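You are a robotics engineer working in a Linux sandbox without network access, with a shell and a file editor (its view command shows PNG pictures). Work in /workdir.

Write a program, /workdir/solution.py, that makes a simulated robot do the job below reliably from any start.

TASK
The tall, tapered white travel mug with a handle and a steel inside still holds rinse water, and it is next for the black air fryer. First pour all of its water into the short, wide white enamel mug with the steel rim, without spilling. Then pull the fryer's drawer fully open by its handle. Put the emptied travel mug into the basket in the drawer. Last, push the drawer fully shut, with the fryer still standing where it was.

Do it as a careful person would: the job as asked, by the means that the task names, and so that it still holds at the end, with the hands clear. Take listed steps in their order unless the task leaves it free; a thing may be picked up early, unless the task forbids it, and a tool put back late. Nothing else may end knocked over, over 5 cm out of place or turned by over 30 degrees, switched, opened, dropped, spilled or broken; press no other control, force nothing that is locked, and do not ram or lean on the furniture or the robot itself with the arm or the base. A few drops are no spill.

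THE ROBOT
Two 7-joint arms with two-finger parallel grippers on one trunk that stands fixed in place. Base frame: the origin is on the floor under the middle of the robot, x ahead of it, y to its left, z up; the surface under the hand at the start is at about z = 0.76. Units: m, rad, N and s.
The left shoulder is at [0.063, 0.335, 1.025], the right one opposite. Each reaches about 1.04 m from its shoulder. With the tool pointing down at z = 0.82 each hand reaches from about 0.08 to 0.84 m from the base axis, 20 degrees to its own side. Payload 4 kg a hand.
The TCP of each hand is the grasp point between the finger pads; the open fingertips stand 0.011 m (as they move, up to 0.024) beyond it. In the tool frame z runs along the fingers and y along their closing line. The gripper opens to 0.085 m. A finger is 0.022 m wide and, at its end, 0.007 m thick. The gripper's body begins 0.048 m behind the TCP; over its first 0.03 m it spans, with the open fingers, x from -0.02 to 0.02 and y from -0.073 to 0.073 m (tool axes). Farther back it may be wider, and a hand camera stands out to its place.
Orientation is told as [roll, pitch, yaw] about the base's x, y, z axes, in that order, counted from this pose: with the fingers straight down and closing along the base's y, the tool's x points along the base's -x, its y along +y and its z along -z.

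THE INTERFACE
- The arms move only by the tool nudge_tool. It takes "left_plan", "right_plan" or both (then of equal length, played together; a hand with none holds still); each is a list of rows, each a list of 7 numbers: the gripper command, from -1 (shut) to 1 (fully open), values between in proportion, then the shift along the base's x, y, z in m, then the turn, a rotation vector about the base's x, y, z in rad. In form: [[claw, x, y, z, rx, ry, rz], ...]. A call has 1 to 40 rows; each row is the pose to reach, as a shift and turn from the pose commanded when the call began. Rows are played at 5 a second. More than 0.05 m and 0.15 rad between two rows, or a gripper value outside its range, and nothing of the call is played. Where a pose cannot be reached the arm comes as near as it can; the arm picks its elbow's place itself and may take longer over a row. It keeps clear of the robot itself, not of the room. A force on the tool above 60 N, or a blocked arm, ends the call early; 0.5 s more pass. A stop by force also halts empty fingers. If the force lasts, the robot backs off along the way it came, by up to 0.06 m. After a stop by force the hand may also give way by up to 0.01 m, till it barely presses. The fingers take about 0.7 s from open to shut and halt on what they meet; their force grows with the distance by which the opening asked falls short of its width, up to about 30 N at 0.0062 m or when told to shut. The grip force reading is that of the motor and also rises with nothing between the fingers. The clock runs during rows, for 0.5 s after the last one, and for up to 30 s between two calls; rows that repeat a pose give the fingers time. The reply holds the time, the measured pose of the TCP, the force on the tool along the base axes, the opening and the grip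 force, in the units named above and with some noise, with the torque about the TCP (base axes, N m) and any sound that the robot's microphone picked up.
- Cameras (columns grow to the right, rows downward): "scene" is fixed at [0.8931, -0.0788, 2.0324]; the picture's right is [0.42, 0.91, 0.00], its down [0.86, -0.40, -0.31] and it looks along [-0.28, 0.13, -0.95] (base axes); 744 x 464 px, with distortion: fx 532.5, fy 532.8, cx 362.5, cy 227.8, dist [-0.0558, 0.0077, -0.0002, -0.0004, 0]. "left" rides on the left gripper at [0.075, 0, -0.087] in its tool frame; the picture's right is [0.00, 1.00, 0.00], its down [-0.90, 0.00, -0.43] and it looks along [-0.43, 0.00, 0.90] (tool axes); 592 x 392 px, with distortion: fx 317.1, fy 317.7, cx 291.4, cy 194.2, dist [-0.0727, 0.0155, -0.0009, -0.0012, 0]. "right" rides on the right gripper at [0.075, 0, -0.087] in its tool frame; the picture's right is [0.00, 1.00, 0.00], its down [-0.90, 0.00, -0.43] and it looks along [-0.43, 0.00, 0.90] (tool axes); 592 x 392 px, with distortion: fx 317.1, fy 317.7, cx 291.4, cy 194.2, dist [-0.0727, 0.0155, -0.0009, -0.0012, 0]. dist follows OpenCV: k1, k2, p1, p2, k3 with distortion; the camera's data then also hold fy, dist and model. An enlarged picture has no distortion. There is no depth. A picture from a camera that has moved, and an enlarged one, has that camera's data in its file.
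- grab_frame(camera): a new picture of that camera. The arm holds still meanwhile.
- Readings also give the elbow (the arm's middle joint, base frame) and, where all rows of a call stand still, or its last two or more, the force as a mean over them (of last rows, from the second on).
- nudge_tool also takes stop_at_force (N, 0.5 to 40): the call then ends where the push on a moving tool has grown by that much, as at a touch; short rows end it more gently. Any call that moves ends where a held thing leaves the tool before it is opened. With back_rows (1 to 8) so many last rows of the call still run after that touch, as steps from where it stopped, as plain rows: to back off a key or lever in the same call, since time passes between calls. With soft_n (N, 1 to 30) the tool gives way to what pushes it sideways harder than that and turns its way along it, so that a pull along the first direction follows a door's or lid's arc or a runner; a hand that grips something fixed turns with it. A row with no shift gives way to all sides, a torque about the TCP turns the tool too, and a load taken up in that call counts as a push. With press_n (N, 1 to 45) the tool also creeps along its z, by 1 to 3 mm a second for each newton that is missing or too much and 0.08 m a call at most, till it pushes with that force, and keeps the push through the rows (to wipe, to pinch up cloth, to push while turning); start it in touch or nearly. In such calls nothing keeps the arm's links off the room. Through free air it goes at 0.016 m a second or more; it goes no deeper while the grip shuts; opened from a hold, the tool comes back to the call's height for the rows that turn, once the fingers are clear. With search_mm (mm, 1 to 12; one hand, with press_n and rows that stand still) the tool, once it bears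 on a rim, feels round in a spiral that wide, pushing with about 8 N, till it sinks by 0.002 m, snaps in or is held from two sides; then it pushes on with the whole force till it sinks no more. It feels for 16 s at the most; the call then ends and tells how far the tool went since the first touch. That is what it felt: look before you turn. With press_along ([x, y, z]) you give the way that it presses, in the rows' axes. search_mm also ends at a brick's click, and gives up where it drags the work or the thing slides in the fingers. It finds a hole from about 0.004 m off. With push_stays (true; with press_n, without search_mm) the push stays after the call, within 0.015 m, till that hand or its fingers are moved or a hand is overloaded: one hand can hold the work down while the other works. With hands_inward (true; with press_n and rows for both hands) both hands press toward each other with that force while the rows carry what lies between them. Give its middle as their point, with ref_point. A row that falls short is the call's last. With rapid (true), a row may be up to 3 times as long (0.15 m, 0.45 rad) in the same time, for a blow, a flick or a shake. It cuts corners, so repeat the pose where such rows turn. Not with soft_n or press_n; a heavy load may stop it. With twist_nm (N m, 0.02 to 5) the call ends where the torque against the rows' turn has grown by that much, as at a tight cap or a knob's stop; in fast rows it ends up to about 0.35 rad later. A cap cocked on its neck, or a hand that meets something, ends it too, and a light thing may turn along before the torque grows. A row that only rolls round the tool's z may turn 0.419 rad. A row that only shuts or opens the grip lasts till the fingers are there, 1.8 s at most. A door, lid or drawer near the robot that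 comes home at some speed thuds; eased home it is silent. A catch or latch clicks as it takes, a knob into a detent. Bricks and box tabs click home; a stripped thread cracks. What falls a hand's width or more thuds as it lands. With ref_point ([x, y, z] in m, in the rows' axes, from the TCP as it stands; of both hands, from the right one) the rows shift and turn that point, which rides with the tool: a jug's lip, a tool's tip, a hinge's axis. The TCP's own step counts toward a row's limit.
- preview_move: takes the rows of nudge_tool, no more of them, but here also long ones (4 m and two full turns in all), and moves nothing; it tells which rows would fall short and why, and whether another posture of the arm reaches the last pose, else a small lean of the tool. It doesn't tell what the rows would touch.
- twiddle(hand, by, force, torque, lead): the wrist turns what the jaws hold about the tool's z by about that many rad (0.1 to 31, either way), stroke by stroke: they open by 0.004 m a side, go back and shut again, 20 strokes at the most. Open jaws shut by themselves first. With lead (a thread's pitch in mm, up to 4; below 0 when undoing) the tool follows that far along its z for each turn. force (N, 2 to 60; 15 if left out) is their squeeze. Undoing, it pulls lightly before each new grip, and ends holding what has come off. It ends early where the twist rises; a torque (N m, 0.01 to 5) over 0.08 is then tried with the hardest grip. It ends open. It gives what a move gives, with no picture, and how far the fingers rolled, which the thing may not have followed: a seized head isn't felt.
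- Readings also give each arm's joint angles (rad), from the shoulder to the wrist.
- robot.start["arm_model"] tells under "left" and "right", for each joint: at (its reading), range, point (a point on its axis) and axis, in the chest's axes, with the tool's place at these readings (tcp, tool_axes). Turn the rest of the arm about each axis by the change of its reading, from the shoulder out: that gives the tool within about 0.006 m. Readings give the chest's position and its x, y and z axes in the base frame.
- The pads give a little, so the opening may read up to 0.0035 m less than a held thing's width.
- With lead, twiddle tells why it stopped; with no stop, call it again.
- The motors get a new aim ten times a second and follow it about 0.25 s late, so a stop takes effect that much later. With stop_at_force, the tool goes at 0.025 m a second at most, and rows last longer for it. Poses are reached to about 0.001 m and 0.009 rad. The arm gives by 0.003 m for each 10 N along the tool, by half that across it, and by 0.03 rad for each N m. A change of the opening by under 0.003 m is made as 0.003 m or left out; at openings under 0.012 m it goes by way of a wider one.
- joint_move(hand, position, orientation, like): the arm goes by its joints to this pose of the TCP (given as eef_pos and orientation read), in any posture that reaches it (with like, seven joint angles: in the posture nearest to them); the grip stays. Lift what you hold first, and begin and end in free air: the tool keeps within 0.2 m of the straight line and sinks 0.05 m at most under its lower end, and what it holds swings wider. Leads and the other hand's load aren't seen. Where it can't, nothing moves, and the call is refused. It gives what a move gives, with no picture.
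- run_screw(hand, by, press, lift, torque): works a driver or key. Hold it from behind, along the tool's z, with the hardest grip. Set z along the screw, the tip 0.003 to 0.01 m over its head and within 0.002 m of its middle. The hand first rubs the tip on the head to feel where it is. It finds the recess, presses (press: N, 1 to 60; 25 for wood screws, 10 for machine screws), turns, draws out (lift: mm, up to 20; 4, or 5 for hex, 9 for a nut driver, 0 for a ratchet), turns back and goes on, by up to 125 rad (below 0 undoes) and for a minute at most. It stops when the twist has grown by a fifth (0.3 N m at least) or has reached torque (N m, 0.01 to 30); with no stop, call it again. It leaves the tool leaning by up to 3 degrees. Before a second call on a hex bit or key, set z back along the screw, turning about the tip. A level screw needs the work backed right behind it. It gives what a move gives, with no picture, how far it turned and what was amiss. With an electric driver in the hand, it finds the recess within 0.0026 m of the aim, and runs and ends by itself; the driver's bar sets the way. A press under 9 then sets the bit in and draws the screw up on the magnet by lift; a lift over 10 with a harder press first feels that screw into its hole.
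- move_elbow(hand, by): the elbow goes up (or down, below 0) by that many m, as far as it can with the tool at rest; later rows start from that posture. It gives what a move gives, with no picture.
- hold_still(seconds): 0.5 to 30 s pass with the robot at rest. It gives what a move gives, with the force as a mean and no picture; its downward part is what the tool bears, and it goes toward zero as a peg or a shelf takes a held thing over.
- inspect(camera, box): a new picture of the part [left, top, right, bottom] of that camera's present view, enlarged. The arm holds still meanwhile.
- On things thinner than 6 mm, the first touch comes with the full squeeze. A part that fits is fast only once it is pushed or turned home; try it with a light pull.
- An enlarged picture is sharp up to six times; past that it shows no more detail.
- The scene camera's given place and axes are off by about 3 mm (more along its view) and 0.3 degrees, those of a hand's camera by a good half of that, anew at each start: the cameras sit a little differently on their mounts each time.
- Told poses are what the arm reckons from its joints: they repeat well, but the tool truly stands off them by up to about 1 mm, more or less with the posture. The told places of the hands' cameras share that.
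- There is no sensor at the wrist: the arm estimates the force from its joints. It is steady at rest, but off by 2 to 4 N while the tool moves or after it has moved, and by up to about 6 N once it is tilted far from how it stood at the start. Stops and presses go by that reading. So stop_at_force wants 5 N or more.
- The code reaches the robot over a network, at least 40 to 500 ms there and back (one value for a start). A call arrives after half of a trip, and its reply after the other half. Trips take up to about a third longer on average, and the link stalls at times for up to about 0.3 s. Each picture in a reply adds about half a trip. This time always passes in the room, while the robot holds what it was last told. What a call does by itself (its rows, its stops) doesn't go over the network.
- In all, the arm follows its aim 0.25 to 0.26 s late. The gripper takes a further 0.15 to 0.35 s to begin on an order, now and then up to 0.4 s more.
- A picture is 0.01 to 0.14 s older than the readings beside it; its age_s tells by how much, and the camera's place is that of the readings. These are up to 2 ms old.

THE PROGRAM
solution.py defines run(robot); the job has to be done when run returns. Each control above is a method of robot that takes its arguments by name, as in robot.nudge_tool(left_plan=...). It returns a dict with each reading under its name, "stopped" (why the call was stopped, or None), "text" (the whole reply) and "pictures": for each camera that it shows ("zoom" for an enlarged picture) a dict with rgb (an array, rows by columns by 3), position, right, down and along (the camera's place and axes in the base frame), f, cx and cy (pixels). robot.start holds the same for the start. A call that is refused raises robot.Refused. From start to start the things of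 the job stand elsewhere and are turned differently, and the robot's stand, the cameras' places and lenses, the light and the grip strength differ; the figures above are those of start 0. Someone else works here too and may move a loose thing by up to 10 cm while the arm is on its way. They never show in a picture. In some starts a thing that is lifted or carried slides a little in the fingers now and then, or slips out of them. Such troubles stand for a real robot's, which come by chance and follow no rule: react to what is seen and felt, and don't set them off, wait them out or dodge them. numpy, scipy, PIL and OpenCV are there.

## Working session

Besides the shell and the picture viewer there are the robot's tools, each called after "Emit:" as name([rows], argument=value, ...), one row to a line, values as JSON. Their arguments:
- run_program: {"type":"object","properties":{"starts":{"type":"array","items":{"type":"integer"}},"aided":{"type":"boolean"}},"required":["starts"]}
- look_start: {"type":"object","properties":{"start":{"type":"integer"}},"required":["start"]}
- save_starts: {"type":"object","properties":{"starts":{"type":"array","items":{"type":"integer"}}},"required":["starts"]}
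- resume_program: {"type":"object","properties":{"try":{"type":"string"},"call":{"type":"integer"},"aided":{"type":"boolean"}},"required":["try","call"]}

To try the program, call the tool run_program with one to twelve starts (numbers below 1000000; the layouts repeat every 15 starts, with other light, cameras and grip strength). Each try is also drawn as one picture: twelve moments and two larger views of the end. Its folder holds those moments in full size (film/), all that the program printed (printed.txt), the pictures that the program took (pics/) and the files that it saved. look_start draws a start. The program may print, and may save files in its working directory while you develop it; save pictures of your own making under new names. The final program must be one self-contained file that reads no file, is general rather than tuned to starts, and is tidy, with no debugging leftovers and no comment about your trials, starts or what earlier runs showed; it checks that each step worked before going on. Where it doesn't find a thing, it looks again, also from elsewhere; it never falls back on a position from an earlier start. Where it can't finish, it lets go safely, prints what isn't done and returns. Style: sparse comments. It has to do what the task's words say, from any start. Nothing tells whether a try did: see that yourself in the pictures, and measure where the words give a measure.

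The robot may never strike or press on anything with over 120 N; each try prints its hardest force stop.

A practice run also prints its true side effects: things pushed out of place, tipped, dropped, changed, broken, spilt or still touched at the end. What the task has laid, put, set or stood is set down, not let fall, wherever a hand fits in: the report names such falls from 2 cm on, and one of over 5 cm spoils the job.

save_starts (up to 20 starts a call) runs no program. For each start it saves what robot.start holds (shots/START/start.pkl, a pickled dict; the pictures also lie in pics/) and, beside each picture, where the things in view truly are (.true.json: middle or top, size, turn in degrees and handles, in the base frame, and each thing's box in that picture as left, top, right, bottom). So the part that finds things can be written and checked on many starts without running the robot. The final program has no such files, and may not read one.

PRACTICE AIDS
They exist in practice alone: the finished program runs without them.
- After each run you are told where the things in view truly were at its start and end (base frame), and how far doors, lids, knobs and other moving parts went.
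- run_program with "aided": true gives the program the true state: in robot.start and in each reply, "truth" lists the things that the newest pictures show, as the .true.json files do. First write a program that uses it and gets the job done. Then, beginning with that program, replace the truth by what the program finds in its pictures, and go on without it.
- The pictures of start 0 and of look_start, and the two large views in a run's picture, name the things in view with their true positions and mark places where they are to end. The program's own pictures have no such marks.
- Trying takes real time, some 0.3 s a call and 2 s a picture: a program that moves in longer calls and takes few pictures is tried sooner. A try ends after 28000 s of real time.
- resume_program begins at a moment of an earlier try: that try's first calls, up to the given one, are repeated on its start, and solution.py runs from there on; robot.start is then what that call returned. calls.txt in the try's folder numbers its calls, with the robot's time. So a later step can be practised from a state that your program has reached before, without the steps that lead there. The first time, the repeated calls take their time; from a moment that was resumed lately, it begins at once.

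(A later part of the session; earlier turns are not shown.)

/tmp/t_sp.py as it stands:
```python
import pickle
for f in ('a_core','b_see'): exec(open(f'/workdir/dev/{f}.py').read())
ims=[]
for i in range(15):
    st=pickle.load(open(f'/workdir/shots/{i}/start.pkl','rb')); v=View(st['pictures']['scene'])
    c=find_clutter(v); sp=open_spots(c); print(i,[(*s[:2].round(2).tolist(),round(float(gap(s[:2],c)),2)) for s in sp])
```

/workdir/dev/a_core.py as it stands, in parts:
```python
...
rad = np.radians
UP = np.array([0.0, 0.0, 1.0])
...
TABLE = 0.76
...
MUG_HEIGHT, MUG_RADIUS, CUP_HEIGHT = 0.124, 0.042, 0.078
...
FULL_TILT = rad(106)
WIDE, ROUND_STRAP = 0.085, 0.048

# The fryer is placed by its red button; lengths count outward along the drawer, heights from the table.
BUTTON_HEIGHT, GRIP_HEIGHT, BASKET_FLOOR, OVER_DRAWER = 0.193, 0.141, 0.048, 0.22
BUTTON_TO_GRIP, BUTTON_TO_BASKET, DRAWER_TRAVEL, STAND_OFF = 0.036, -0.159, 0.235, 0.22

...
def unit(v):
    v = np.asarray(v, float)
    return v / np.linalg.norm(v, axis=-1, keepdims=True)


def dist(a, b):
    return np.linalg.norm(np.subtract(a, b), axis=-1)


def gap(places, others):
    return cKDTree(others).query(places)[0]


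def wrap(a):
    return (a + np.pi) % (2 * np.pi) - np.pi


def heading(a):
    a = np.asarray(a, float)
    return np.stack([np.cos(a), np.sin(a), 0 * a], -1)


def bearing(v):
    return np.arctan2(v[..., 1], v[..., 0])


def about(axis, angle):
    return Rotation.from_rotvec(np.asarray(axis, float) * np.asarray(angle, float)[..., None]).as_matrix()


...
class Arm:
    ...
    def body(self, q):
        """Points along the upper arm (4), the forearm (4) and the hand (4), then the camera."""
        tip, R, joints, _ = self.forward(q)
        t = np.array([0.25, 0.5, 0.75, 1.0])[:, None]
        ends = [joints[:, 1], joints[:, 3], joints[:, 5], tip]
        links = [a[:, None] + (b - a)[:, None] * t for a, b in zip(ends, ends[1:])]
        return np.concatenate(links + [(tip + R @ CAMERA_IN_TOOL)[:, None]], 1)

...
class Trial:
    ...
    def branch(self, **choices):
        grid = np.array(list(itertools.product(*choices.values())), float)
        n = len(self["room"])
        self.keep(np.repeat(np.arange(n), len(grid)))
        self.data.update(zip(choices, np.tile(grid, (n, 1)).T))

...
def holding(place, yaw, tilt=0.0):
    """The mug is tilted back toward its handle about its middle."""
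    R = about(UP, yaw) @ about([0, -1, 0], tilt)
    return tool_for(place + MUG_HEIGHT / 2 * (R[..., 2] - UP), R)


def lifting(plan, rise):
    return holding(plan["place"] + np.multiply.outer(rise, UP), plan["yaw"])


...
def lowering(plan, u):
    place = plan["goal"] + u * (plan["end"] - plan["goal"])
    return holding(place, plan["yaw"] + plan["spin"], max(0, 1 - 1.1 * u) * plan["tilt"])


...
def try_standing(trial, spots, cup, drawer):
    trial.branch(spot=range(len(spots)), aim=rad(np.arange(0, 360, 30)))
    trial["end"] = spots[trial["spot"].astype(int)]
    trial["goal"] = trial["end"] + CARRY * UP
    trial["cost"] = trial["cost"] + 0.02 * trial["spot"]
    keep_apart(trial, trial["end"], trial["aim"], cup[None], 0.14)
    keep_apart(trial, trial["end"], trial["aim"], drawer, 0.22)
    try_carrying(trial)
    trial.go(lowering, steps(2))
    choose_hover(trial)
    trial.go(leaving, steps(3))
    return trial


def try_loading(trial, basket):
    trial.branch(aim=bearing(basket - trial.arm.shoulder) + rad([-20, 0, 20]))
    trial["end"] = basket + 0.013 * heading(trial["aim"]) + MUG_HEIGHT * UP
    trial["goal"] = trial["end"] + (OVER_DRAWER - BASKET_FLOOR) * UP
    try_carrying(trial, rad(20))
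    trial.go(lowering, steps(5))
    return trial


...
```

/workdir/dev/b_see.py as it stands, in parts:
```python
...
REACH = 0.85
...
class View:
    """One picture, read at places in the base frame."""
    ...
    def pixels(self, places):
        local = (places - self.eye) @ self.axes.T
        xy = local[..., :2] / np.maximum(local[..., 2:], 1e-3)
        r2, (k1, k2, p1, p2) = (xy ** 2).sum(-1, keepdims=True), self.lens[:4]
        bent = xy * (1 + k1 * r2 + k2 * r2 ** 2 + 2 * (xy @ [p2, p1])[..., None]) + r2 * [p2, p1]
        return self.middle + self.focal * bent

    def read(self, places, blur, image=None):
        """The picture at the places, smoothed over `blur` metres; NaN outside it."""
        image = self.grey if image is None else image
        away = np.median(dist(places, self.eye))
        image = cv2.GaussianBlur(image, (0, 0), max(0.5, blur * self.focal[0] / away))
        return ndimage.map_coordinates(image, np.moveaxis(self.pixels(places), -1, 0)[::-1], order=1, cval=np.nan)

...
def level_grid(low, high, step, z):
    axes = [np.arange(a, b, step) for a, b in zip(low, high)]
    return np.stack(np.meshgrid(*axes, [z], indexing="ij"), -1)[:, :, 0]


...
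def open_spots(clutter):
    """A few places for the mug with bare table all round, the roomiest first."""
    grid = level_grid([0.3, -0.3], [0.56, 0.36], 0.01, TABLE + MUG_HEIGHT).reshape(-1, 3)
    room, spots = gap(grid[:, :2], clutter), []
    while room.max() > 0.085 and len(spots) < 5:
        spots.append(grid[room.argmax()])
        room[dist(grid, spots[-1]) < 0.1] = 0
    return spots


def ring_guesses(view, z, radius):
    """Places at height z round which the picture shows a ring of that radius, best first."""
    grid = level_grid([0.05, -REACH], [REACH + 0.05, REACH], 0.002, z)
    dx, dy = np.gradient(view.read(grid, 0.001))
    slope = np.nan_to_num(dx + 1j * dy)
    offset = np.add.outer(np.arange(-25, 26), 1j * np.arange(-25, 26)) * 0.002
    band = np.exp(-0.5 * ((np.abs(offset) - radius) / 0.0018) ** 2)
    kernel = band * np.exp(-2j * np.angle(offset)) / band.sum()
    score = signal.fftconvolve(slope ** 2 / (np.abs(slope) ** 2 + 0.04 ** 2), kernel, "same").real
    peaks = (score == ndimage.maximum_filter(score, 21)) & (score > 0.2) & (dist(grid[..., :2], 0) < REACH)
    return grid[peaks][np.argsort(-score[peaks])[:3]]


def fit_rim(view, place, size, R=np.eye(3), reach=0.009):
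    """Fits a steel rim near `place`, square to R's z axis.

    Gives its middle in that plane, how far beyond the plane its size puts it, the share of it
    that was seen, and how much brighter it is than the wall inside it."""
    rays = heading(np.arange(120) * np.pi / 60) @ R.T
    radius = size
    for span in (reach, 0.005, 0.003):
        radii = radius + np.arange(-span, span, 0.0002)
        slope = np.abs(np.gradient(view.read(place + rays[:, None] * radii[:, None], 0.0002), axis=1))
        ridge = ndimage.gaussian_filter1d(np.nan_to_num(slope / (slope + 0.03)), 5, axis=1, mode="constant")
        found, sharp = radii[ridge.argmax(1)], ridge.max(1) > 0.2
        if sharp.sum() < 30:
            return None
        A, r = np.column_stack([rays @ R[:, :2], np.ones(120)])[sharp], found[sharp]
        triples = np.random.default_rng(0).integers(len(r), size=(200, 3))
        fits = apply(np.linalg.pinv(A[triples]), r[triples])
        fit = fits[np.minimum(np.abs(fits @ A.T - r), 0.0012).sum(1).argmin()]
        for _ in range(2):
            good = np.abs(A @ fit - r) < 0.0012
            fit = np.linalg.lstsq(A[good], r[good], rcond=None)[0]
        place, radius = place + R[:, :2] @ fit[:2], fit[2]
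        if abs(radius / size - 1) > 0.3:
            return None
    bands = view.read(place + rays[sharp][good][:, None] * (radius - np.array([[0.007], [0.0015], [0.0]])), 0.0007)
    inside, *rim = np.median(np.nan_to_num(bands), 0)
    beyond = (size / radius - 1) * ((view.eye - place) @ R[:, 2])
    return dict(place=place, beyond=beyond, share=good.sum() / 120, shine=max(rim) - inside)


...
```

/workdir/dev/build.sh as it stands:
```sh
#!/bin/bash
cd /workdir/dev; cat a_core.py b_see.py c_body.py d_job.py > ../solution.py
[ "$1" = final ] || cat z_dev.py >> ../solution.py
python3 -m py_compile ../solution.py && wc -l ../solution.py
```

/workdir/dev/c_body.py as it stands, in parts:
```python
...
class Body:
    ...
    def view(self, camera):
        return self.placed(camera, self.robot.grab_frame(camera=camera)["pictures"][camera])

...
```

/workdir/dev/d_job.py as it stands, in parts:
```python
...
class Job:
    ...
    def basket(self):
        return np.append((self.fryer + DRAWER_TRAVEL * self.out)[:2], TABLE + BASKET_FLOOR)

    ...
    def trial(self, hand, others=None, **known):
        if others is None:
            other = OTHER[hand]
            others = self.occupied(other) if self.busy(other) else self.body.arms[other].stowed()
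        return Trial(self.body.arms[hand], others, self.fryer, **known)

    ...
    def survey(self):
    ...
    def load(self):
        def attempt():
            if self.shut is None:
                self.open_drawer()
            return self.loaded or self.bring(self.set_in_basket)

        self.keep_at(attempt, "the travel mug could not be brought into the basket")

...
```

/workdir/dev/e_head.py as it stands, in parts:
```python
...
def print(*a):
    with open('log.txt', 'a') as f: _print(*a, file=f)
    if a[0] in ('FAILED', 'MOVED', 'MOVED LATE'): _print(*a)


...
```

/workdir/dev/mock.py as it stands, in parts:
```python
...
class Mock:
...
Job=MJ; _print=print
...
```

```bash
cd /workdir; python3 - <<'E'
import json,glob
for i in range(15):
    t={x['name']:x for x in json.load(open(glob.glob(f'shots/{i}/pics/*scene.true.json')[0]))['things']}
    print(i,t['air fryer drawer']['handles'],t['air fryer drawer']['axis'],t['air fryer drawer']['centre'], *[(t[k]['centre'][:2],t[k]['yaw']) for k in ('travel mug','enamel mug') if k in t])
E
cat > /tmp/t_r.py <<'E'
import sys
sys.argv=['x']
exec(open('/workdir/dev/mock.py').read().split("if __name__")[0])
m=Mock(9); j=Job(m); j.survey(); arm=j.body.arms['left']
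print(j.basket(), arm.shoulder, dist(j.basket(),arm.shoulder))
for tilt0,tilt1 in ((20,0),(30,0),(40,0),(30,5),(30,10)):
  for a in (-20,0,20):
    aim=bearing(j.basket()-arm.shoulder)+rad(a); end=j.basket()+.013*heading(aim)+MUG_HEIGHT*UP
    plan=dict(goal=end+(OVER_DRAWER-BASKET_FLOOR)*UP,end=end,yaw=aim,spin=0,tilt=rad(tilt0))
    o=[]
    for u in (0,.2,.4,.6,.8,1):
        p,R=lowering(plan,u); w=p-arm.hand*R[:,2]; o.append(round(float(dist(w,arm.shoulder)),3))
    print(tilt0,a,o,arm.upper+arm.fore)
E
python3 /tmp/t_r.py
```

```text
0 [[0.806, 0.098, 0.901]] [-0.4, -0.92, 0.0] [0.853, 0.206, 0.864] ([0.369, 0.175], 158.0) ([0.341, -0.292], -171.0)
1 [[0.756, 0.048, 0.901]] [-0.4, -0.92, 0.0] [0.803, 0.156, 0.864] ([0.319, 0.067], -139.0) ([0.411, -0.096], -7.0)
2 [[0.756, -0.002, 0.901]] [-0.4, -0.92, 0.0] [0.803, 0.106, 0.864] ([0.292, 0.152], 53.0) ([0.315, -0.137], 66.0)
3 [[0.756, 0.048, 0.901]] [-0.4, -0.92, 0.0] [0.803, 0.156, 0.864] ([0.469, 0.184], -92.0) ([0.243, -0.128], 101.0)
4 [[0.806, 0.048, 0.901]] [-0.4, -0.92, 0.0] [0.853, 0.156, 0.864] ([0.344, 0.013], 84.0) ([0.367, -0.15], -167.0)
5 [[0.756, 0.048, 0.901]] [-0.4, -0.92, 0.0] [0.803, 0.156, 0.864] ([0.321, 0.002], -85.0) ([0.415, -0.366], -95.0)
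6 [[0.806, 0.098, 0.901]] [-0.4, -0.92, 0.0] [0.853, 0.206, 0.864] ([0.472, 0.116], 129.0) ([0.294, -0.285], 9.0)
7 [[0.756, 0.098, 0.901]] [-0.4, -0.92, 0.0] [0.803, 0.206, 0.864] ([0.349, -0.1], -63.0) ([0.287, -0.355], -162.0)
8 [[0.756, 0.048, 0.901]] [-0.4, -0.92, 0.0] [0.803, 0.156, 0.864] ([0.423, 0.128], 28.0) ([0.269, -0.244], 153.0)
9 [[0.756, -0.002, 0.901]] [-0.4, -0.92, 0.0] [0.803, 0.106, 0.864] ([0.566, 0.102], 150.0) ([0.331, -0.185], -133.0)
10 [[0.756, 0.048, 0.901]] [-0.4, -0.92, 0.0] [0.803, 0.156, 0.864] ([0.519, 0.166], -63.0) ([0.272, -0.133], 170.0)
11 [[0.806, 0.048, 0.901]] [-0.4, -0.92, 0.0] [0.853, 0.156, 0.864] ([0.305, 0.22], 53.0) ([0.316, -0.043], 69.0)
12 [[0.756, 0.098, 0.901]] [-0.4, -0.92, 0.0] [0.803, 0.206, 0.864] ([0.404, -0.025], 110.0) ([0.403, -0.224], 160.0)
13 [[0.756, 0.048, 0.901]] [-0.4, -0.92, 0.0] [0.803, 0.156, 0.864] ([0.421, -0.064], 126.0) ([0.273, -0.386], -64.0)
14 [[0.806, 0.098, 0.901]] [-0.4, -0.92, 0.0] [0.853, 0.206, 0.864] ([0.318, -0.111], -176.0) ([0.449, -0.267], -112.0)
[ 0.78981676 -0.03874935  0.808     ] [0.06001789 0.33537119 1.0247    ] 0.8482520054554137
20 -20 [0.696, 0.707, 0.718, 0.731, 0.746, 0.751] 0.735085453920383
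20 0 [0.682, 0.694, 0.707, 0.722, 0.739, 0.744] 0.735085453920383
20 20 [0.696, 0.707, 0.718, 0.731, 0.746, 0.751] 0.735085453920383
30 -20 [0.644, 0.665, 0.688, 0.713, 0.739, 0.751] 0.735085453920383
30 0 [0.625, 0.648, 0.674, 0.702, 0.731, 0.744] 0.735085453920383
30 20 [0.644, 0.665, 0.688, 0.713, 0.739, 0.751] 0.735085453920383
40 -20 [0.597, 0.626, 0.658, 0.694, 0.732, 0.751] 0.735085453920383
40 0 [0.573, 0.605, 0.642, 0.682, 0.724, 0.744] 0.735085453920383
40 20 [0.597, 0.626, 0.658, 0.694, 0.732, 0.751] 0.735085453920383
30 -20 [0.644, 0.665, 0.688, 0.713, 0.739, 0.751] 0.735085453920383
30 0 [0.625, 0.648, 0.674, 0.702, 0.731, 0.744] 0.735085453920383
30 20 [0.644, 0.665, 0.688, 0.713, 0.739, 0.751] 0.735085453920383
30 -20 [0.644, 0.665, 0.688, 0.713, 0.739, 0.751] 0.735085453920383
30 0 [0.625, 0.648, 0.674, 0.702, 0.731, 0.744] 0.735085453920383
30 20 [0.644, 0.665, 0.688, 0.713, 0.739, 0.751] 0.735085453920383
```

```bash
cd /workdir/dev; export OMP_NUM_THREADS=1
cat > /tmp/sub.py <<'E'
def sub(f,a,b):
    f='/workdir/dev/'+f
    s=open(f).read(); assert s.count(a)==1,(f,a,s.count(a)); open(f,'w').write(s.replace(a,b))
def cut(f,a,b,new):
    f='/workdir/dev/'+f
    s=open(f).read(); i=s.index(a); k=s.index(b,i); open(f,'w').write(s[:i]+new+s[k:])
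E
python3 - <<'E'
exec(open('/tmp/sub.py').read())
sub('a_core.py','''    return holding(place, plan["yaw"] + plan["spin"], max(0, 1 - 1.1 * u) * plan["tilt"])''',
'''    return holding(place, plan["yaw"] + plan["spin"], np.maximum(plan["rest"], (1 - 1.1 * u) * plan["tilt"]))''')
sub('a_core.py','''    trial.branch(spot=range(len(spots)), aim=rad(np.arange(0, 360, 30)))''','''    trial.branch(spot=range(len(spots)), aim=rad(np.arange(0, 360, 30)), rest=[0.0])''')
sub('a_core.py','''    trial.branch(aim=bearing(basket - trial.arm.shoulder) + rad([-20, 0, 20]))
''','''    """At the end of the arm's reach the mug is set down leaning by `rest`."""
    trial.branch(aim=bearing(basket - trial.arm.shoulder) + rad([-20, 0, 20]), rest=rad([0, 7]))
    trial["cost"] = trial["cost"] + 5 * trial["rest"]
''')
sub('b_see.py','''    grid = level_grid([0.3, -0.3], [0.56, 0.36], 0.01, TABLE + MUG_HEIGHT).reshape(-1, 3)
    room, spots = gap(grid[:, :2], clutter), []
    while room.max() > 0.085 and len(spots) < 5:''','''    grid = level_grid([0.3, -0.1], [0.47, 0.36], 0.01, TABLE + MUG_HEIGHT).reshape(-1, 3)
    room, spots = gap(grid[:, :2], clutter), []
    while room.max() > 0.085 and len(spots) < 4:''')
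E
python3 /tmp/t_sp.py; time python3 mock.py 0 120
```

```text
0 [(0.45, -0.07, 0.18), (0.46, 0.35, 0.14), (0.46, 0.03, 0.13), (0.36, 0.35, 0.1)]
1 [(0.39, 0.33, 0.18), (0.44, 0.24, 0.14), (0.46, 0.14, 0.1), (0.32, 0.25, 0.1)]
2 [(0.42, 0.32, 0.15), (0.46, 0.09, 0.15), (0.44, 0.21, 0.13), (0.43, -0.01, 0.13)]
3 [(0.46, -0.1, 0.12), (0.4, 0.35, 0.12), (0.3, 0.35, 0.09)]
4 [(0.46, 0.22, 0.19), (0.45, 0.34, 0.18), (0.46, 0.11, 0.11), (0.37, 0.27, 0.1)]
5 [(0.41, 0.23, 0.18), (0.4, 0.33, 0.18), (0.46, 0.14, 0.14), (0.46, -0.1, 0.12)]
6 [(0.45, -0.1, 0.16), (0.42, 0.35, 0.16), (0.38, -0.02, 0.11), (0.36, 0.27, 0.1)]
7 [(0.43, 0.2, 0.2), (0.4, 0.3, 0.18), (0.41, 0.1, 0.16), (0.33, 0.22, 0.11)]
8 [(0.4, 0.35, 0.17), (0.42, -0.09, 0.15), (0.33, -0.04, 0.11), (0.46, 0.27, 0.1)]
9 [(0.38, 0.03, 0.16), (0.45, 0.32, 0.12), (0.39, 0.13, 0.11), (0.44, -0.05, 0.11)]
10 [(0.38, 0.35, 0.16), (0.42, -0.02, 0.13), (0.34, 0.04, 0.12), (0.33, 0.24, 0.11)]
11 [(0.45, 0.35, 0.17), (0.46, 0.09, 0.16), (0.46, 0.25, 0.14), (0.46, -0.02, 0.11)]
12 [(0.46, 0.2, 0.17), (0.42, 0.35, 0.15), (0.38, 0.14, 0.12), (0.46, 0.08, 0.09)]
13 [(0.43, 0.16, 0.19), (0.39, 0.33, 0.17), (0.35, 0.1, 0.12), (0.35, 0.23, 0.1)]
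14 [(0.44, 0.35, 0.17), (0.45, 0.03, 0.14), (0.46, 0.25, 0.13), (0.46, 0.13, 0.12)]
bad 0 of 120 travel 11.9 nocup 3 short 0 takes>2 3
real	4m49.901s
user	9m18.270s
sys	0m9.690s
```

```bash
cd /workdir; dev/build.sh
```

```text
1212 ../solution.py
```

Emit:
run_program(starts=[8,11,9], aided=true)

```text
start 8: the program ran to its end; ended at 196 s after 105 calls; force stops 0; side effects: none; picture: runs/023_start8/film.png
truly, at the start (base frame, m): travel mug middle [0.423, 0.128, 0.822], turned 28.0 degrees; enamel mug middle [0.269, -0.244, 0.799], turned 153.0 degrees; air fryer drawer middle [0.803, 0.156, 0.864], slid to 0.0 (shut 0.0, open 0.235)
truly, at the end (base frame, m): travel mug middle [0.834, 0.228, 0.87], turned 133.0 degrees; enamel mug middle [0.269, -0.244, 0.799], turned 153.0 degrees; air fryer drawer middle [0.803, 0.156, 0.864], slid to 0.0 (shut 0.0, open 0.235); button guard middle [0.77, 0.08, 0.956], slid to 0.0 (shut 0.0, open 0.022); basket release button middle [0.77, 0.081, 0.95], slid to -0.0 (shut 0.0, open 0.005); green silicone wrap middle [0.766, -0.101, 0.762], its own corners [[0.83, -0.201, 0.766], [0.814, 0.008, 0.766], [0.702, -0.001, 0.766], [0.719, -0.21, 0.766]], 100% lying open; basket catch middle [0.79, 0.126, 0.941], slid to -0.0 (shut 0.0, open 0.012); air fryer timer dial middle [0.797, 0.141, 1.045], turned to 0.0 degrees (shut 0.0, open 300.0); tumbler lid middle [0.592, -0.012, 0.768], turned -70.0 degrees; green silicone wrap hasp middle [0.757, 0.009, 0.774], turned to 128.0 degrees (shut 0.0, open -80.0); green silicone wrap hook bar middle [0.775, -0.216, 0.764], turned 95.0 degrees; green silicone wrap latch bar middle [0.757, 0.011, 0.764], turned 95.0 degrees; teal silicone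 wrap hasp middle [0.873, -0.137, 0.775], turned to 124.0 degrees (shut 0.0, open -80.0); teal silicone wrap latch bar middle [0.873, -0.138, 0.765], turned -89.0 degrees; air fryer temperature dial middle [0.819, 0.189, 1.066], turned to 0.0 degrees (shut 0.0, open 240.0); teal silicone wrap middle [0.871, -0.027, 0.763], its own corners [[0.809, 0.076, 0.766], [0.813, -0.132, 0.768], [0.932, -0.129, 0.766], [0.928, 0.078, 0.766]], 100% lying open
truly, parts that move: air fryer drawer slides from 0 (shut) to 235 (open) mm: 0 at the start, 0 to 235 on the way, 0 at the end; air fryer timer dial turns from 0 (shut) to 300 (open) degrees: 0 at the start, 0 to 0 on the way, 0 at the end; button guard slides from 0 (shut) to 22 (open) mm: 0 at the start, 0 to 0 on the way, 0 at the end; basket release button slides from 0 (shut) to 5 (open) mm: -0 at the start, -0 to -0 on the way, -0 at the end; air fryer temperature dial turns from 0 (shut) to 240 (open) degrees: 0 at the start, 0 to 0 on the way, 0 at the end; green silicone wrap hasp turns from 0 (shut) to -80 (open) degrees: 128 at the start, 128 to 128 on the way, 128 at the end; tape drum turns from 0 (shut) to 360 (open) degrees: -0 at the start, -0 to -0 on the way, -0 at the end; plotter draw button slides from 0 (shut) to 2 (open) mm: -0 at the start, -0 to -0 on the way, -0 at the end
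Done.

start 11: the program ran to its end; ended at 184 s after 99 calls; force stops 0; side effects: none; picture: runs/023_start11/film.png
truly, at the start (base frame, m): travel mug middle [0.305, 0.22, 0.822], turned 53.0 degrees; enamel mug middle [0.316, -0.043, 0.799], turned 69.0 degrees; air fryer drawer middle [0.853, 0.156, 0.864], slid to 0.0 (shut 0.0, open 0.235)
truly, at the end (base frame, m): travel mug middle [0.883, 0.229, 0.87], turned 156.0 degrees; enamel mug middle [0.316, -0.043, 0.799], turned 69.0 degrees; air fryer drawer middle [0.853, 0.156, 0.864], slid to 0.0 (shut 0.0, open 0.235); button guard middle [0.82, 0.08, 0.956], slid to 0.0 (shut 0.0, open 0.022); basket release button middle [0.821, 0.081, 0.95], slid to -0.0 (shut 0.0, open 0.005); green silicone wrap middle [0.816, -0.101, 0.762], its own corners [[0.88, -0.201, 0.766], [0.864, 0.008, 0.766], [0.752, -0.001, 0.766], [0.769, -0.21, 0.766]], 100% lying open; basket catch middle [0.84, 0.126, 0.941], slid to -0.0 (shut 0.0, open 0.012); air fryer timer dial middle [0.847, 0.141, 1.045], turned to 0.0 degrees (shut 0.0, open 300.0); green silicone wrap hasp middle [0.807, 0.009, 0.774], turned to 128.0 degrees (shut 0.0, open -80.0); tumbler lid middle [0.642, -0.012, 0.768], turned -70.0 degrees; green silicone wrap hook bar middle [0.825, -0.216, 0.764], turned 95.0 degrees; green silicone wrap latch bar middle [0.807, 0.011, 0.764], turned 95.0 degrees; teal silicone wrap hasp middle [0.923, -0.137, 0.775], turned to 124.0 degrees (shut 0.0, open -80.0); teal silicone wrap latch bar middle [0.923, -0.138, 0.765], turned -89.0 degrees; teal silicone wrap middle [0.921, -0.027, 0.763], its own corners [[0.859, 0.076, 0.766], [0.863, -0.132, 0.768], [0.982, -0.129, 0.766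], [0.978, 0.078, 0.766]], 100% lying open; air fryer temperature dial middle [0.869, 0.189, 1.066], turned to 0.0 degrees (shut 0.0, open 240.0)
truly, parts that move: air fryer drawer slides from 0 (shut) to 235 (open) mm: 0 at the start, 0 to 235 on the way, 0 at the end; tape drum turns from 0 (shut) to 360 (open) degrees: -0 at the start, -0 to -0 on the way, -0 at the end; button guard slides from 0 (shut) to 22 (open) mm: 0 at the start, 0 to 0 on the way, 0 at the end; basket release button slides from 0 (shut) to 5 (open) mm: -0 at the start, -0 to -0 on the way, -0 at the end; green silicone wrap hasp turns from 0 (shut) to -80 (open) degrees: 128 at the start, 128 to 128 on the way, 128 at the end; air fryer timer dial turns from 0 (shut) to 300 (open) degrees: 0 at the start, 0 to 0 on the way, 0 at the end; teal silicone wrap hasp turns from 0 (shut) to -80 (open) degrees: 124 at the start, 124 to 124 on the way, 124 at the end; air fryer temperature dial turns from 0 (shut) to 240 (open) degrees: 0 at the start, 0 to 0 on the way, 0 at the end
Done.

start 9: the program ran to its end; ended at 203 s after 106 calls; force stops 0; side effects: none; picture: runs/023_start9/film.png
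truly, at the start (base frame, m): travel mug middle [0.566, 0.102, 0.822], turned 150.0 degrees; enamel mug middle [0.331, -0.185, 0.799], turned -133.0 degrees; air fryer drawer middle [0.803, 0.106, 0.864], slid to 0.0 (shut 0.0, open 0.235)
truly, at the end (base frame, m): travel mug middle [0.835, 0.18, 0.87], turned 133.0 degrees; enamel mug middle [0.331, -0.185, 0.799], turned -133.0 degrees; air fryer drawer middle [0.803, 0.106, 0.864], slid to 0.0 (shut 0.0, open 0.235); button guard middle [0.77, 0.03, 0.956], slid to 0.0 (shut 0.0, open 0.022); basket release button middle [0.77, 0.031, 0.95], slid to -0.0 (shut 0.0, open 0.005); green silicone wrap middle [0.766, -0.151, 0.762], its own corners [[0.83, -0.251, 0.766], [0.814, -0.042, 0.766], [0.702, -0.051, 0.766], [0.718, -0.26, 0.766]], 100% lying open; basket catch middle [0.79, 0.076, 0.941], slid to -0.0 (shut 0.0, open 0.012); air fryer timer dial middle [0.797, 0.091, 1.045], turned to 0.0 degrees (shut 0.0, open 300.0); green silicone wrap hasp middle [0.757, -0.041, 0.774], turned to 128.0 degrees (shut 0.0, open -80.0); green silicone wrap hook bar middle [0.775, -0.266, 0.764], turned 95.0 degrees; tumbler lid middle [0.592, -0.062, 0.768], turned -70.0 degrees; green silicone wrap latch bar middle [0.757, -0.039, 0.764], turned 95.0 degrees; heat tape piece middle [0.839, -0.23, 0.76], turned -42.0 degrees; teal silicone wrap hasp middle [0.873, -0.187, 0.775], turned to 124.0 degrees (shut 0.0, open -80.0); teal silicone wrap latch bar middle [0.873, -0.188, 0.765], turned -89.0 degrees; teal silicone wrap middle [0.871, -0.077, 0.763], its own corners [[0.809, 0.026, 0.766], [0.813, -0.182, 0.768], [0.932, -0.179, 0.766], [0.928, 0.028, 0.766]], 100% lying open
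truly, parts that move: air fryer drawer slides from 0 (shut) to 235 (open) mm: 0 at the start, 0 to 235 on the way, 0 at the end; air fryer timer dial turns from 0 (shut) to 300 (open) degrees: 0 at the start, 0 to 0 on the way, 0 at the end; button guard slides from 0 (shut) to 22 (open) mm: 0 at the start, 0 to 0 on the way, 0 at the end; basket release button slides from 0 (shut) to 5 (open) mm: -0 at the start, -0 to -0 on the way, -0 at the end; air fryer temperature dial turns from 0 (shut) to 240 (open) degrees: 0 at the start, 0 to 0 on the way, 0 at the end; green silicone wrap hasp turns from 0 (shut) to -80 (open) degrees: 128 at the start, 128 to 128 on the way, 128 at the end; tape drum turns from 0 (shut) to 360 (open) degrees: -0 at the start, -0 to -0 on the way, -0 at the end; teal silicone wrap hasp turns from 0 (shut) to -80 (open) degrees: 124 at the start, 124 to 124 on the way, 124 at the end
Done.
```

```bash
cd /workdir; awk 'NR>=173' runs/018_start8/log.txt | grep -E 'grab|insp' | cut -c1-60 | head -30; ls runs/018_start8/pics/*.png | xargs -n1 basename | tail -32 | tr '\n' ' '; echo; ls runs/018_start10/pics/*.png | xargs -n1 basename | tail -40 | tr '\n' ' '; grep 'grab' runs/018_start10/log.txt | tail -1; cat dev/sheet.py
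```

```text
  # 92 grab left ((t [0.4645, 0.0208, 0.854] 2.548 82) (e [0
  # 93 insp left 
  # 94 insp left 
  # 95 insp left 
  # 96 insp left 
  # 97 grab left ((t [0.4645, 0.0208, 0.854] 2.548 82) (e [0
  # 98 insp left 
  # 99 insp left 
  # 100 insp left 
  # 101 insp left 
  # 102 grab right ((t [0.4645, 0.0208, 0.854] 2.548 82) (e 
  # 103 insp right 
  # 104 insp right 
  # 105 grab scene ((t [0.4645, 0.0208, 0.854] 2.548 82) (e 
  # 108 grab left ((t [0.4645, 0.0208, 0.854] 2.548 82) (e [
  # 109 insp left 
  # 110 insp left 
  # 113 grab right ((t [0.4645, 0.0208, 0.854] 2.548 82) (e 
  # 114 insp right 
  # 115 insp right 
  # 118 grab left ((t [0.4645, 0.0208, 0.854] 2.548 82) (e [
  # 119 insp left 
  # 122 grab right ((t [0.4645, 0.0208, 0.854] 2.548 82) (e 
  # 123 insp right 
  # 124 insp right 
  # 127 grab right ((t [0.4645, 0.0208, 0.854] 2.548 82) (e 
  # 130 grab left ((t [0.4645, 0.0208, 0.854] 2.548 82) (e [
  # 133 grab left ((t [0.4645, 0.0208, 0.854] 2.548 82) (e [
  # 134 insp left 
  # 137 grab right ((t [0.4645, 0.0208, 0.854] 2.548 82) (e 
122_zoom.png 123_zoom.png 124_zoom.png 125_zoom.png 126_right.png 127_zoom.png 128_zoom.png 129_scene.png 132_left.png 133_zoom.png 134_zoom.png 137_right.png 138_zoom.png 139_zoom.png 143_left.png 144_zoom.png 147_right.png 148_zoom.png 149_zoom.png 153_right.png 156_left.png 159_left.png 160_zoom.png 164_right.png 165_zoom.png 166_zoom.png 169_right.png 170_zoom.png 174_left.png 177_left.png 178_zoom.png 181_right.png 
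118_right.png 119_zoom.png 122_right.png 125_right.png 130_right.png 131_zoom.png 132_zoom.png 133_zoom.png 134_left.png 135_zoom.png 136_right.png 137_zoom.png 138_zoom.png 139_zoom.png 140_scene.png 150_left.png 151_zoom.png 154_right.png 155_zoom.png 156_zoom.png 160_right.png 161_zoom.png 164_left.png 165_zoom.png 166_zoom.png 169_right.png 173_left.png 176_left.png 177_zoom.png 178_zoom.png 182_right.png 183_zoom.png 186_right.png 189_left.png 193_left.png 194_zoom.png 195_zoom.png 198_right.png 199_zoom.png 200_zoom.png   # 168 grab right ((t [0.6068, 0.1474, 0.854] 2.269 82) (e [0.2863, -0.1355, 0.838] -0.175 0))
import sys
from PIL import Image
out=sys.argv[1]; cols=int(sys.argv[2]); fs=sys.argv[3:]
ims=[Image.open(f).convert('RGB') for f in fs]
w=max(i.width for i in ims); h=max(i.height for i in ims)
rows=(len(ims)+cols-1)//cols
W=Image.new('RGB',(w*cols,h*rows))
for k,i in enumerate(ims): W.paste(i,((k%cols)*w,(k//cols)*h))
W.save(out)
```

```bash
cd /workdir; A=runs/018_start8/pics; B=runs/018_start10/pics; python3 dev/sheet.py /tmp/s.png 3 $A/121_left.png $A/132_left.png $A/143_left.png $B/150_left.png $B/154_right.png $B/160_right.png; python3 dev/sheet.py /tmp/s2.png 2 $A/129_scene.png $B/140_scene.png; cat $A/132_left.true.json 2>/dev/null | head -c 600
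```

```text
(no output)
```

View /tmp/s.png

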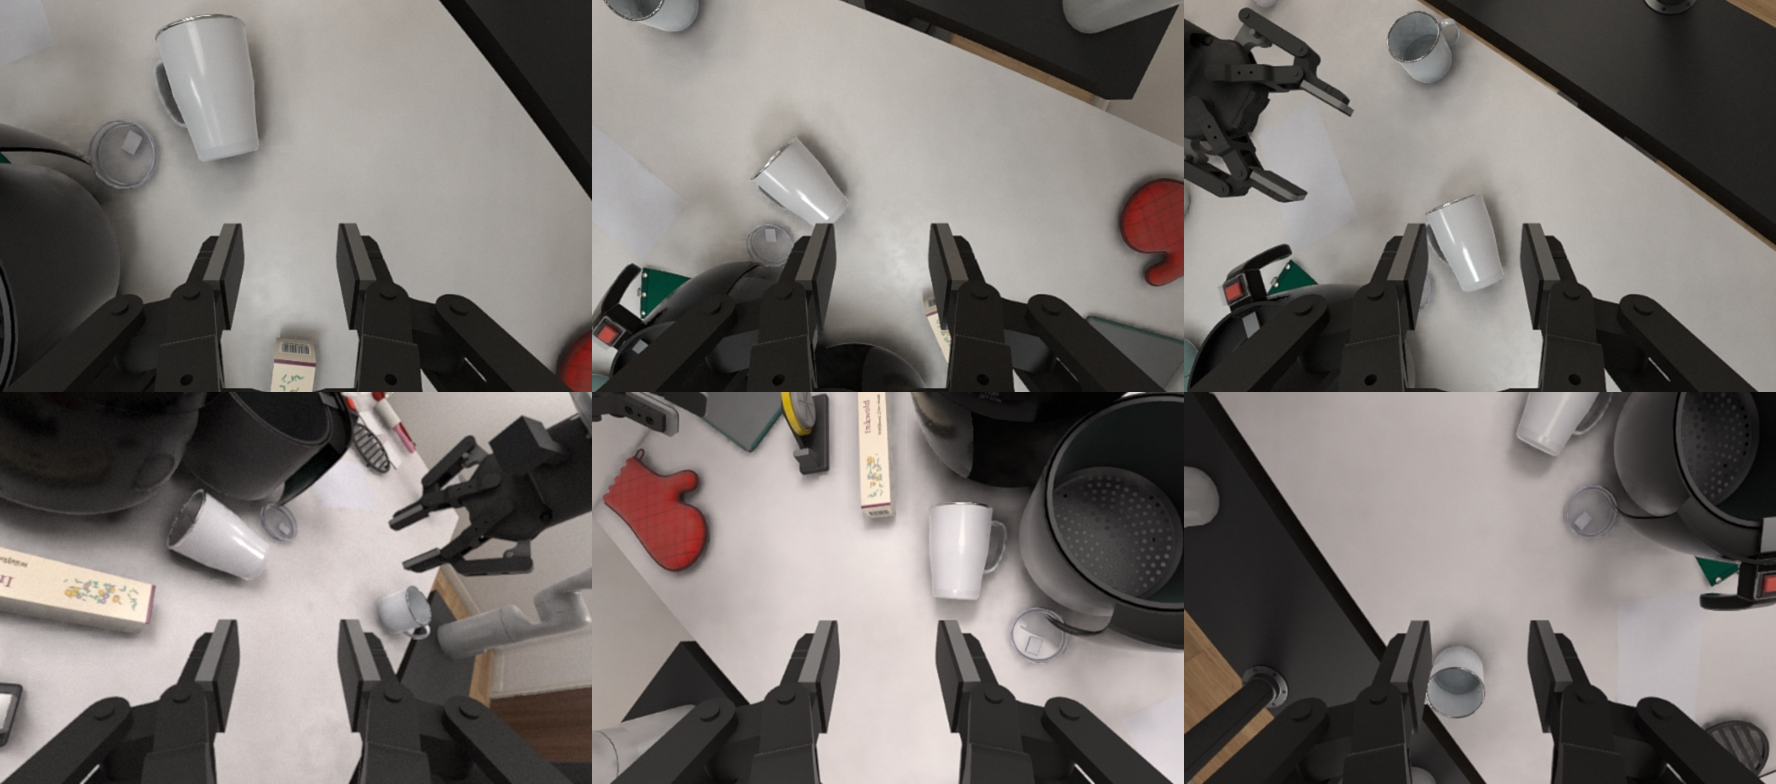

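View /tmp/s2.png

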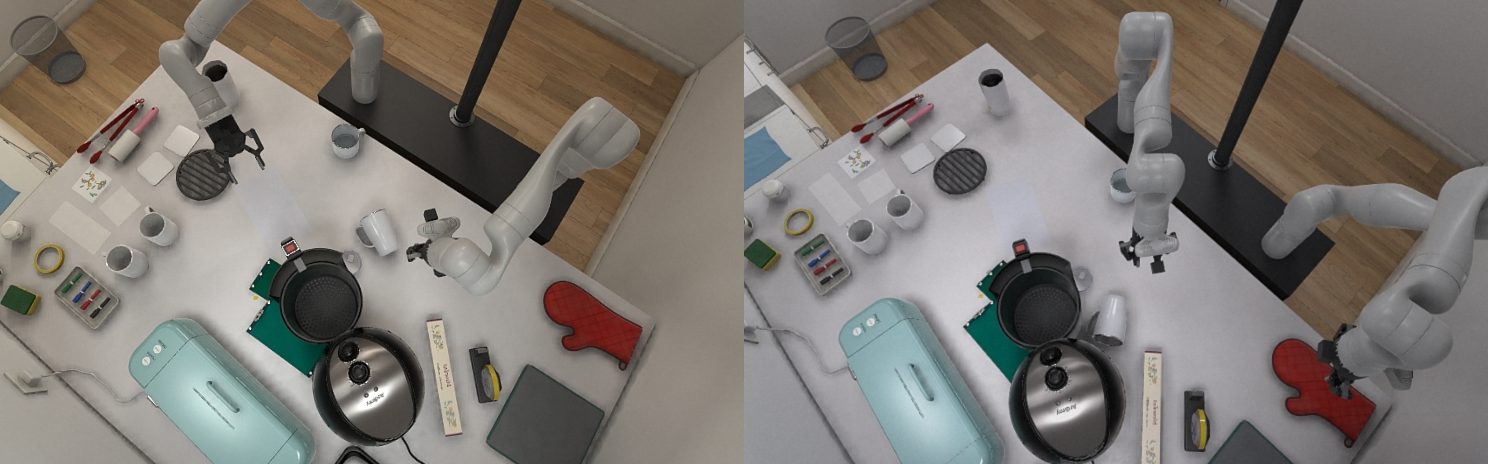

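```bash
cd /workdir/dev; export OMP_NUM_THREADS=1
python3 - <<'E'
exec(open('/tmp/sub.py').read())
sub('a_core.py','''WIDE, ROUND_STRAP = 0.085, 0.048
''','''WIDE, ROUND_STRAP = 0.085, 0.048
# The mug's wall as heights and radii, and the tilt at which it lies when it has fallen.
WALL = [0.0, 0.02, 0.04, 0.06, 0.08, 0.1, 0.124], [0.0313, 0.0333, 0.036, 0.0392, 0.0405, 0.0415, 0.0425]
LYING = rad(82)
''')
sub('a_core.py','''def lifting(plan, rise):''','''def toppled(place, yaw, tilt=LYING):
    """The middle of the foot and the axes of a mug that rests on its foot's edge, its mouth toward `yaw`."""
    return place + np.multiply.outer(WALL[1][0] * np.sin(tilt), UP), about(UP, yaw) @ about([0, 1, 0], tilt)


def lifting(plan, rise):''')
cut('b_see.py','def ring_guesses(','def fit_rim','''def edge_field(view, grid):
    """The edges' directions as doubled angles, near 1 in size where they are clear."""
    dx, dy = np.gradient(view.read(grid, 0.001))
    slope = np.nan_to_num(dx + 1j * dy)
    return slope ** 2 / (np.abs(slope) ** 2 + 0.04 ** 2)


def best_peaks(score, valid):
    peaks = np.argwhere((score == ndimage.maximum_filter(score, 21)) & valid)
    return tuple(peaks[np.argsort(-score[tuple(peaks.T)])[:3]].T)


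def ring_guesses(view, z, radius):
    """Places at height z round which the picture shows a ring of that radius, best first."""
    grid = level_grid([0.05, -REACH], [REACH + 0.05, REACH], 0.002, z)
    offset = np.add.outer(np.arange(-25, 26), 1j * np.arange(-25, 26)) * 0.002
    band = np.exp(-0.5 * ((np.abs(offset) - radius) / 0.0018) ** 2)
    score = signal.fftconvolve(edge_field(view, grid), band * np.exp(-2j * np.angle(offset)) / band.sum(), "same").real
    return grid[best_peaks(score, (score > 0.2) & (dist(grid[..., :2], 0) < REACH))]


def outline(eye, place, yaw):
    """Points on the two flanks and the two ends of a fallen mug as the eye sees it, and the outward ways there."""
    foot, R = toppled(place, yaw)
    axis = R[..., None, :, 2]
    sight = unit(eye - foot[..., None, :] - MUG_HEIGHT / 2 * axis)
    side = unit(np.cross(axis, sight))
    front, along = np.cross(side, axis), np.cross(sight, side)
    flank, arc = np.linspace(0.006, 0.118, 16)[:, None], rad(np.linspace(35, 145, 16))[:, None]
    places, ways = [], []
    for sign, end in ((-1, 0.0), (1, MUG_HEIGHT)):
        bulge = -sign * np.sign((sight * axis).sum(-1, keepdims=True)) * front
        places += [flank * axis + sign * np.interp(flank, *WALL) * side,
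                   end * axis + np.interp(end, *WALL) * (np.cos(arc) * side + np.sin(arc) * bulge)]
        ways += [sign * side + 0 * flank, sign * along + 0 * arc]
    return foot[..., None, None, :] + np.stack(places, -3), np.stack(ways, -3)


def fallen_guesses(view, near):
    """Poses (x, y, z, yaw) near a place at which the picture may show the fallen mug, best first."""
    grid = level_grid(near[:2] - 0.32, near[:2] + 0.32, 0.002, TABLE + 0.04)
    edges, yaws, scores = edge_field(view, grid), rad(np.arange(0, 360, 6)), []
    for yaw in yaws:
        places, ways = outline(1e3 * UP, -MUG_HEIGHT / 2 * heading(yaw), yaw)
        kernel = np.zeros((91, 91), complex)
        np.add.at(kernel, tuple(np.round(45 - places[..., :2] / 0.002).astype(int).T), np.exp(-2j * bearing(ways)).T)
        scores.append(signal.fftconvolve(edges, ndimage.gaussian_filter(kernel, 1.2), "same").real)
    best = best_peaks(np.max(scores, 0), dist(grid[..., :2], near[:2]) < 0.25)
    yaws = yaws[np.argmax(scores, 0)[best]]
    return np.column_stack([grid[best] - 0.04 * UP - MUG_HEIGHT / 2 * heading(yaws), yaws])


def fit_fallen(view, pose):
    """Fits the fallen mug's outline; gives its pose and how clear the four parts of the outline are."""
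    moves = np.array(list(itertools.product(range(-3, 4), range(-3, 4), [0], range(-3, 4))))
    for step in (0.003, 0.002, 0.001, 0.0005):
        poses = pose + step * moves * [1, 1, 0, 12]
        poses[:, :3] += MUG_HEIGHT / 2 * (heading(pose[3]) - heading(poses[:, 3]))
        places, ways = outline(view.eye, poses[:, :3], poses[:, 3])
        across = np.multiply.outer(max(step, 0.0012) * np.array([-3, -1, 1, 3]), ways)
        inner, edge, outer = np.nan_to_num(np.abs(np.diff(view.read(places + across, step / 3), axis=0)))
        clear = (edge / (edge + np.minimum(inner, outer) + 0.03)).mean(2)
        best = clear.sum(1).argmax()
        pose = poses[best]
    return pose, clear[best]


''')
E
cat > t_f.py <<'E'
import glob,json,re,sys,time
for f in ('a_core','b_see'): exec(open(f'/workdir/dev/{f}.py').read())
def load(p):
    d=json.load(open(p[:-3]+'json')); d['rgb']=cv2.imread(p)[...,::-1]; return View(d)
def draw(v,pose,col=(0,255,0),im=None):
    im=v.rgb[...,::-1].astype(np.uint8).copy() if im is None else im
    for x,y in v.pixels(outline(v.eye,pose[:3],pose[3])[0]).reshape(-1,2): cv2.circle(im,(int(round(x*8)),int(round(y*8))),6,col,-1,cv2.LINE_AA,3)
    return im
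if __name__=='__main__':
  for run,first,near in (('018_start8',116,[.41,.12]),('018_start10',130,[.51,.17])):
    for p in sorted(glob.glob(f'/workdir/runs/{run}/pics/*.png')):
        n=p.split('/')[-1]
        if 'zoom' in n or int(n[:3])<first: continue
        v=load(p); t=time.time(); o=[]; im=None
        for g,col in zip(fallen_guesses(v,np.array(near+[0])),((0,255,0),(0,0,255),(255,0,0))):
            pose,c=fit_fallen(v,g); im=draw(v,pose,col,im); o.append('%.3f %.3f %4.0f %s'%(*pose[:2],np.degrees(wrap(pose[3])),(c*100).round().astype(int)))
        print(n[:9],' | '.join(o),'%.1f'%(time.time()-t))
        if im is not None: cv2.imwrite(f'/tmp/f_{run}_{n}',im)
E
python3 t_f.py
```

```text
116_left. 0.508 0.256  -36 [33 72 20 79] | 0.499 0.075 -120 [77 78 84 78] | 0.638 0.244  151 [17 34 73 60] 0.6
121_left. 0.509 0.258  -38 [32 78 21 72] | 0.498 0.076 -119 [83 78 76 81] | 0.644 0.239  151 [17 75 76 10] 0.5
126_right 0.594 0.213 -101 [75 50 10 20] | 0.576 -0.005   92 [16 35 70 27] | 0.593 -0.058  103 [36 45 53 21] 0.5
129_scene 0.184 0.271  -95 [80 78 17 21] | 0.500 0.079 -120 [61 65 33 61] | 0.244 0.255  -77 [27 43 83  5] 0.6
132_left. 0.475 0.081 -117 [55 47 42 57] | 0.649 0.240  -88 [67 20 17 72] | 0.566 0.133   13 [15 14 79 54] 0.7
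137_right 0.260 0.082  -81 [55 45 82 42] | 0.579 0.121   26 [23 77 27 56] | 0.567 0.136  -85 [66 47 56 45] 0.5
143_left. 0.495 0.071 -119 [79 75 75 73] | 0.495 -0.061   23 [50 53 68 48] | 0.553 0.195 -125 [10 82 65 52] 0.5
147_right 0.409 -0.025   -3 [28 54 36 90] | 0.247 -0.034   77 [88 43 18 13] | 0.535 -0.021   -4 [56 92 39 38] 0.5
153_right 0.507 -0.072  151 [31 33 41 30] | 0.433 -0.051   66 [32 50 65  3] | 0.473 -0.050  148 [33 65 40 12] 0.6
156_left. 0.455 -0.172  117 [51 80 43 45] | 0.399 -0.113   85 [86 48 37  9] | 0.524 -0.075 -152 [75  0 35 62] 0.5
159_left. 0.427 -0.034   55 [87 56 29 36] | 0.613 0.271  -71 [60 85 17 31] | 0.693 0.125  126 [25 60 69 22] 0.5
164_right 0.256 0.286  -88 [70 14 59 43] | 0.547 0.312  -72 [54 51 86 34] | 0.565 0.207  -15 [46 81 40 35] 0.5
169_right 0.583 0.015   78 [14 44 84  0] | 0.492 0.069 -118 [77 21 24 51] | 0.567 0.054 -132 [49 13 29 62] 0.6
174_left. 0.470 -0.048   47 [48 48 48 18] | 0.620 -0.051 -162 [16 76 49 15] | 0.498 0.069 -119 [88 31  0 44] 0.5
177_left. 0.498 0.072 -118 [72 80 64 79] | 0.653 -0.011  161 [47 57 29 52] | 0.607 0.329 -175 [32 85 52 48] 0.5
181_right 0.492 0.162  171 [53 84 44 49] | 0.560 0.247 -135 [77 44 73 50] | 0.580 0.231  -22 [32 78 15 44] 0.5
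130_right 0.268 0.080   75 [95 91  8  9] | 0.553 0.105   36 [80 71 71 21] | 0.728 -0.022  140 [37 72 21 39] 0.6
134_left. 0.676 0.369 -137 [48 47 66 58] | 0.390 0.070   45 [69 34  0 58] | 0.334 0.151   43 [66 53 45 64] 0.5
136_right 0.270 0.079   78 [93 91  8 10] | 0.553 0.105   36 [81 73 71 21] | 0.734 -0.025  139 [38 70 21 46] 0.5
140_scene 0.535 0.094   33 [34 28 47 67] | 0.299 0.097  -34 [64 66 20 67] | 0.664 0.203  -72 [58 42 41 59] 0.5
150_left. 0.658 0.101  127 [31 51 60 44] | 0.544 0.100   36 [74 22 55 71] | 0.641 0.186 -171 [43 80 38 24] 0.6
154_right 0.557 0.108   35 [59 77 73 75] | 0.727 0.133 -142 [55 71 68 29] | 0.668 0.208   42 [38 68 76 46] 0.6
160_right 0.674 -0.052   85 [60 77 69 32] | 0.558 0.110   35 [33 89 56  0] | 0.555 0.160  -46 [16 59 53 60] 0.6
164_left. 0.715 -0.036  128 [47 65 37 42] | 0.564 0.153  -50 [33 83 48 41] | 0.593 0.030  -91 [57 48 38 26] 0.6
169_right 0.558 -0.041   35 [ 3 54  0  0] | 0.550 -0.058 -160 [ 9 58 10  4] | 0.510 0.064 -150 [12 35  7  5] 0.6
173_left. 0.377 -0.097   40 [ 0 57 60  0] | 0.392 -0.051  -16 [ 5  0 51 91] | 0.474 -0.114   78 [20 63 70  0] 0.6
176_left. 0.562 0.108   35 [82 78 65 64] | 0.520 0.417  -44 [41 74 18 71] | 0.610 0.293   36 [75 69 34 32] 0.6
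182_right 0.599 0.314   46 [39 65 84 32] | 0.376 0.178 -175 [18 54  8 65] | 0.722 0.340 -128 [48 32 84 36] 0.6
186_right 0.690 0.258  130 [58 66 38 32] | 0.795 0.087 -160 [55 49 72 46] | 0.723 0.344 -122 [47 46 86 32] 0.7
189_left. 0.601 -0.068 -180 [52 64 44 57] | 0.400 -0.074   45 [ 8 72 49  0] | 0.419 -0.089   50 [15 74 45  0] 0.6
193_left. 0.644 0.036   29 [51 41 63 65] | 0.660 0.163 -152 [40 79 50 28] | 0.603 0.289   35 [81 54 32 46] 0.6
198_right 0.612 0.195  -44 [51 70 26 72] | 0.564 0.090   46 [77 64 49 48] | 0.794 0.237 -143 [50 47 42 62] 0.6
```

```bash
cd /workdir; A=/tmp/f_018_start8; B=/tmp/f_018_start10; python3 dev/sheet.py /tmp/s.png 3 ${A}_121_left.png ${A}_132_left.png ${A}_143_left.png ${B}_130_right.png ${B}_154_right.png ${B}_176_left.png
```

```text
(no output)
```

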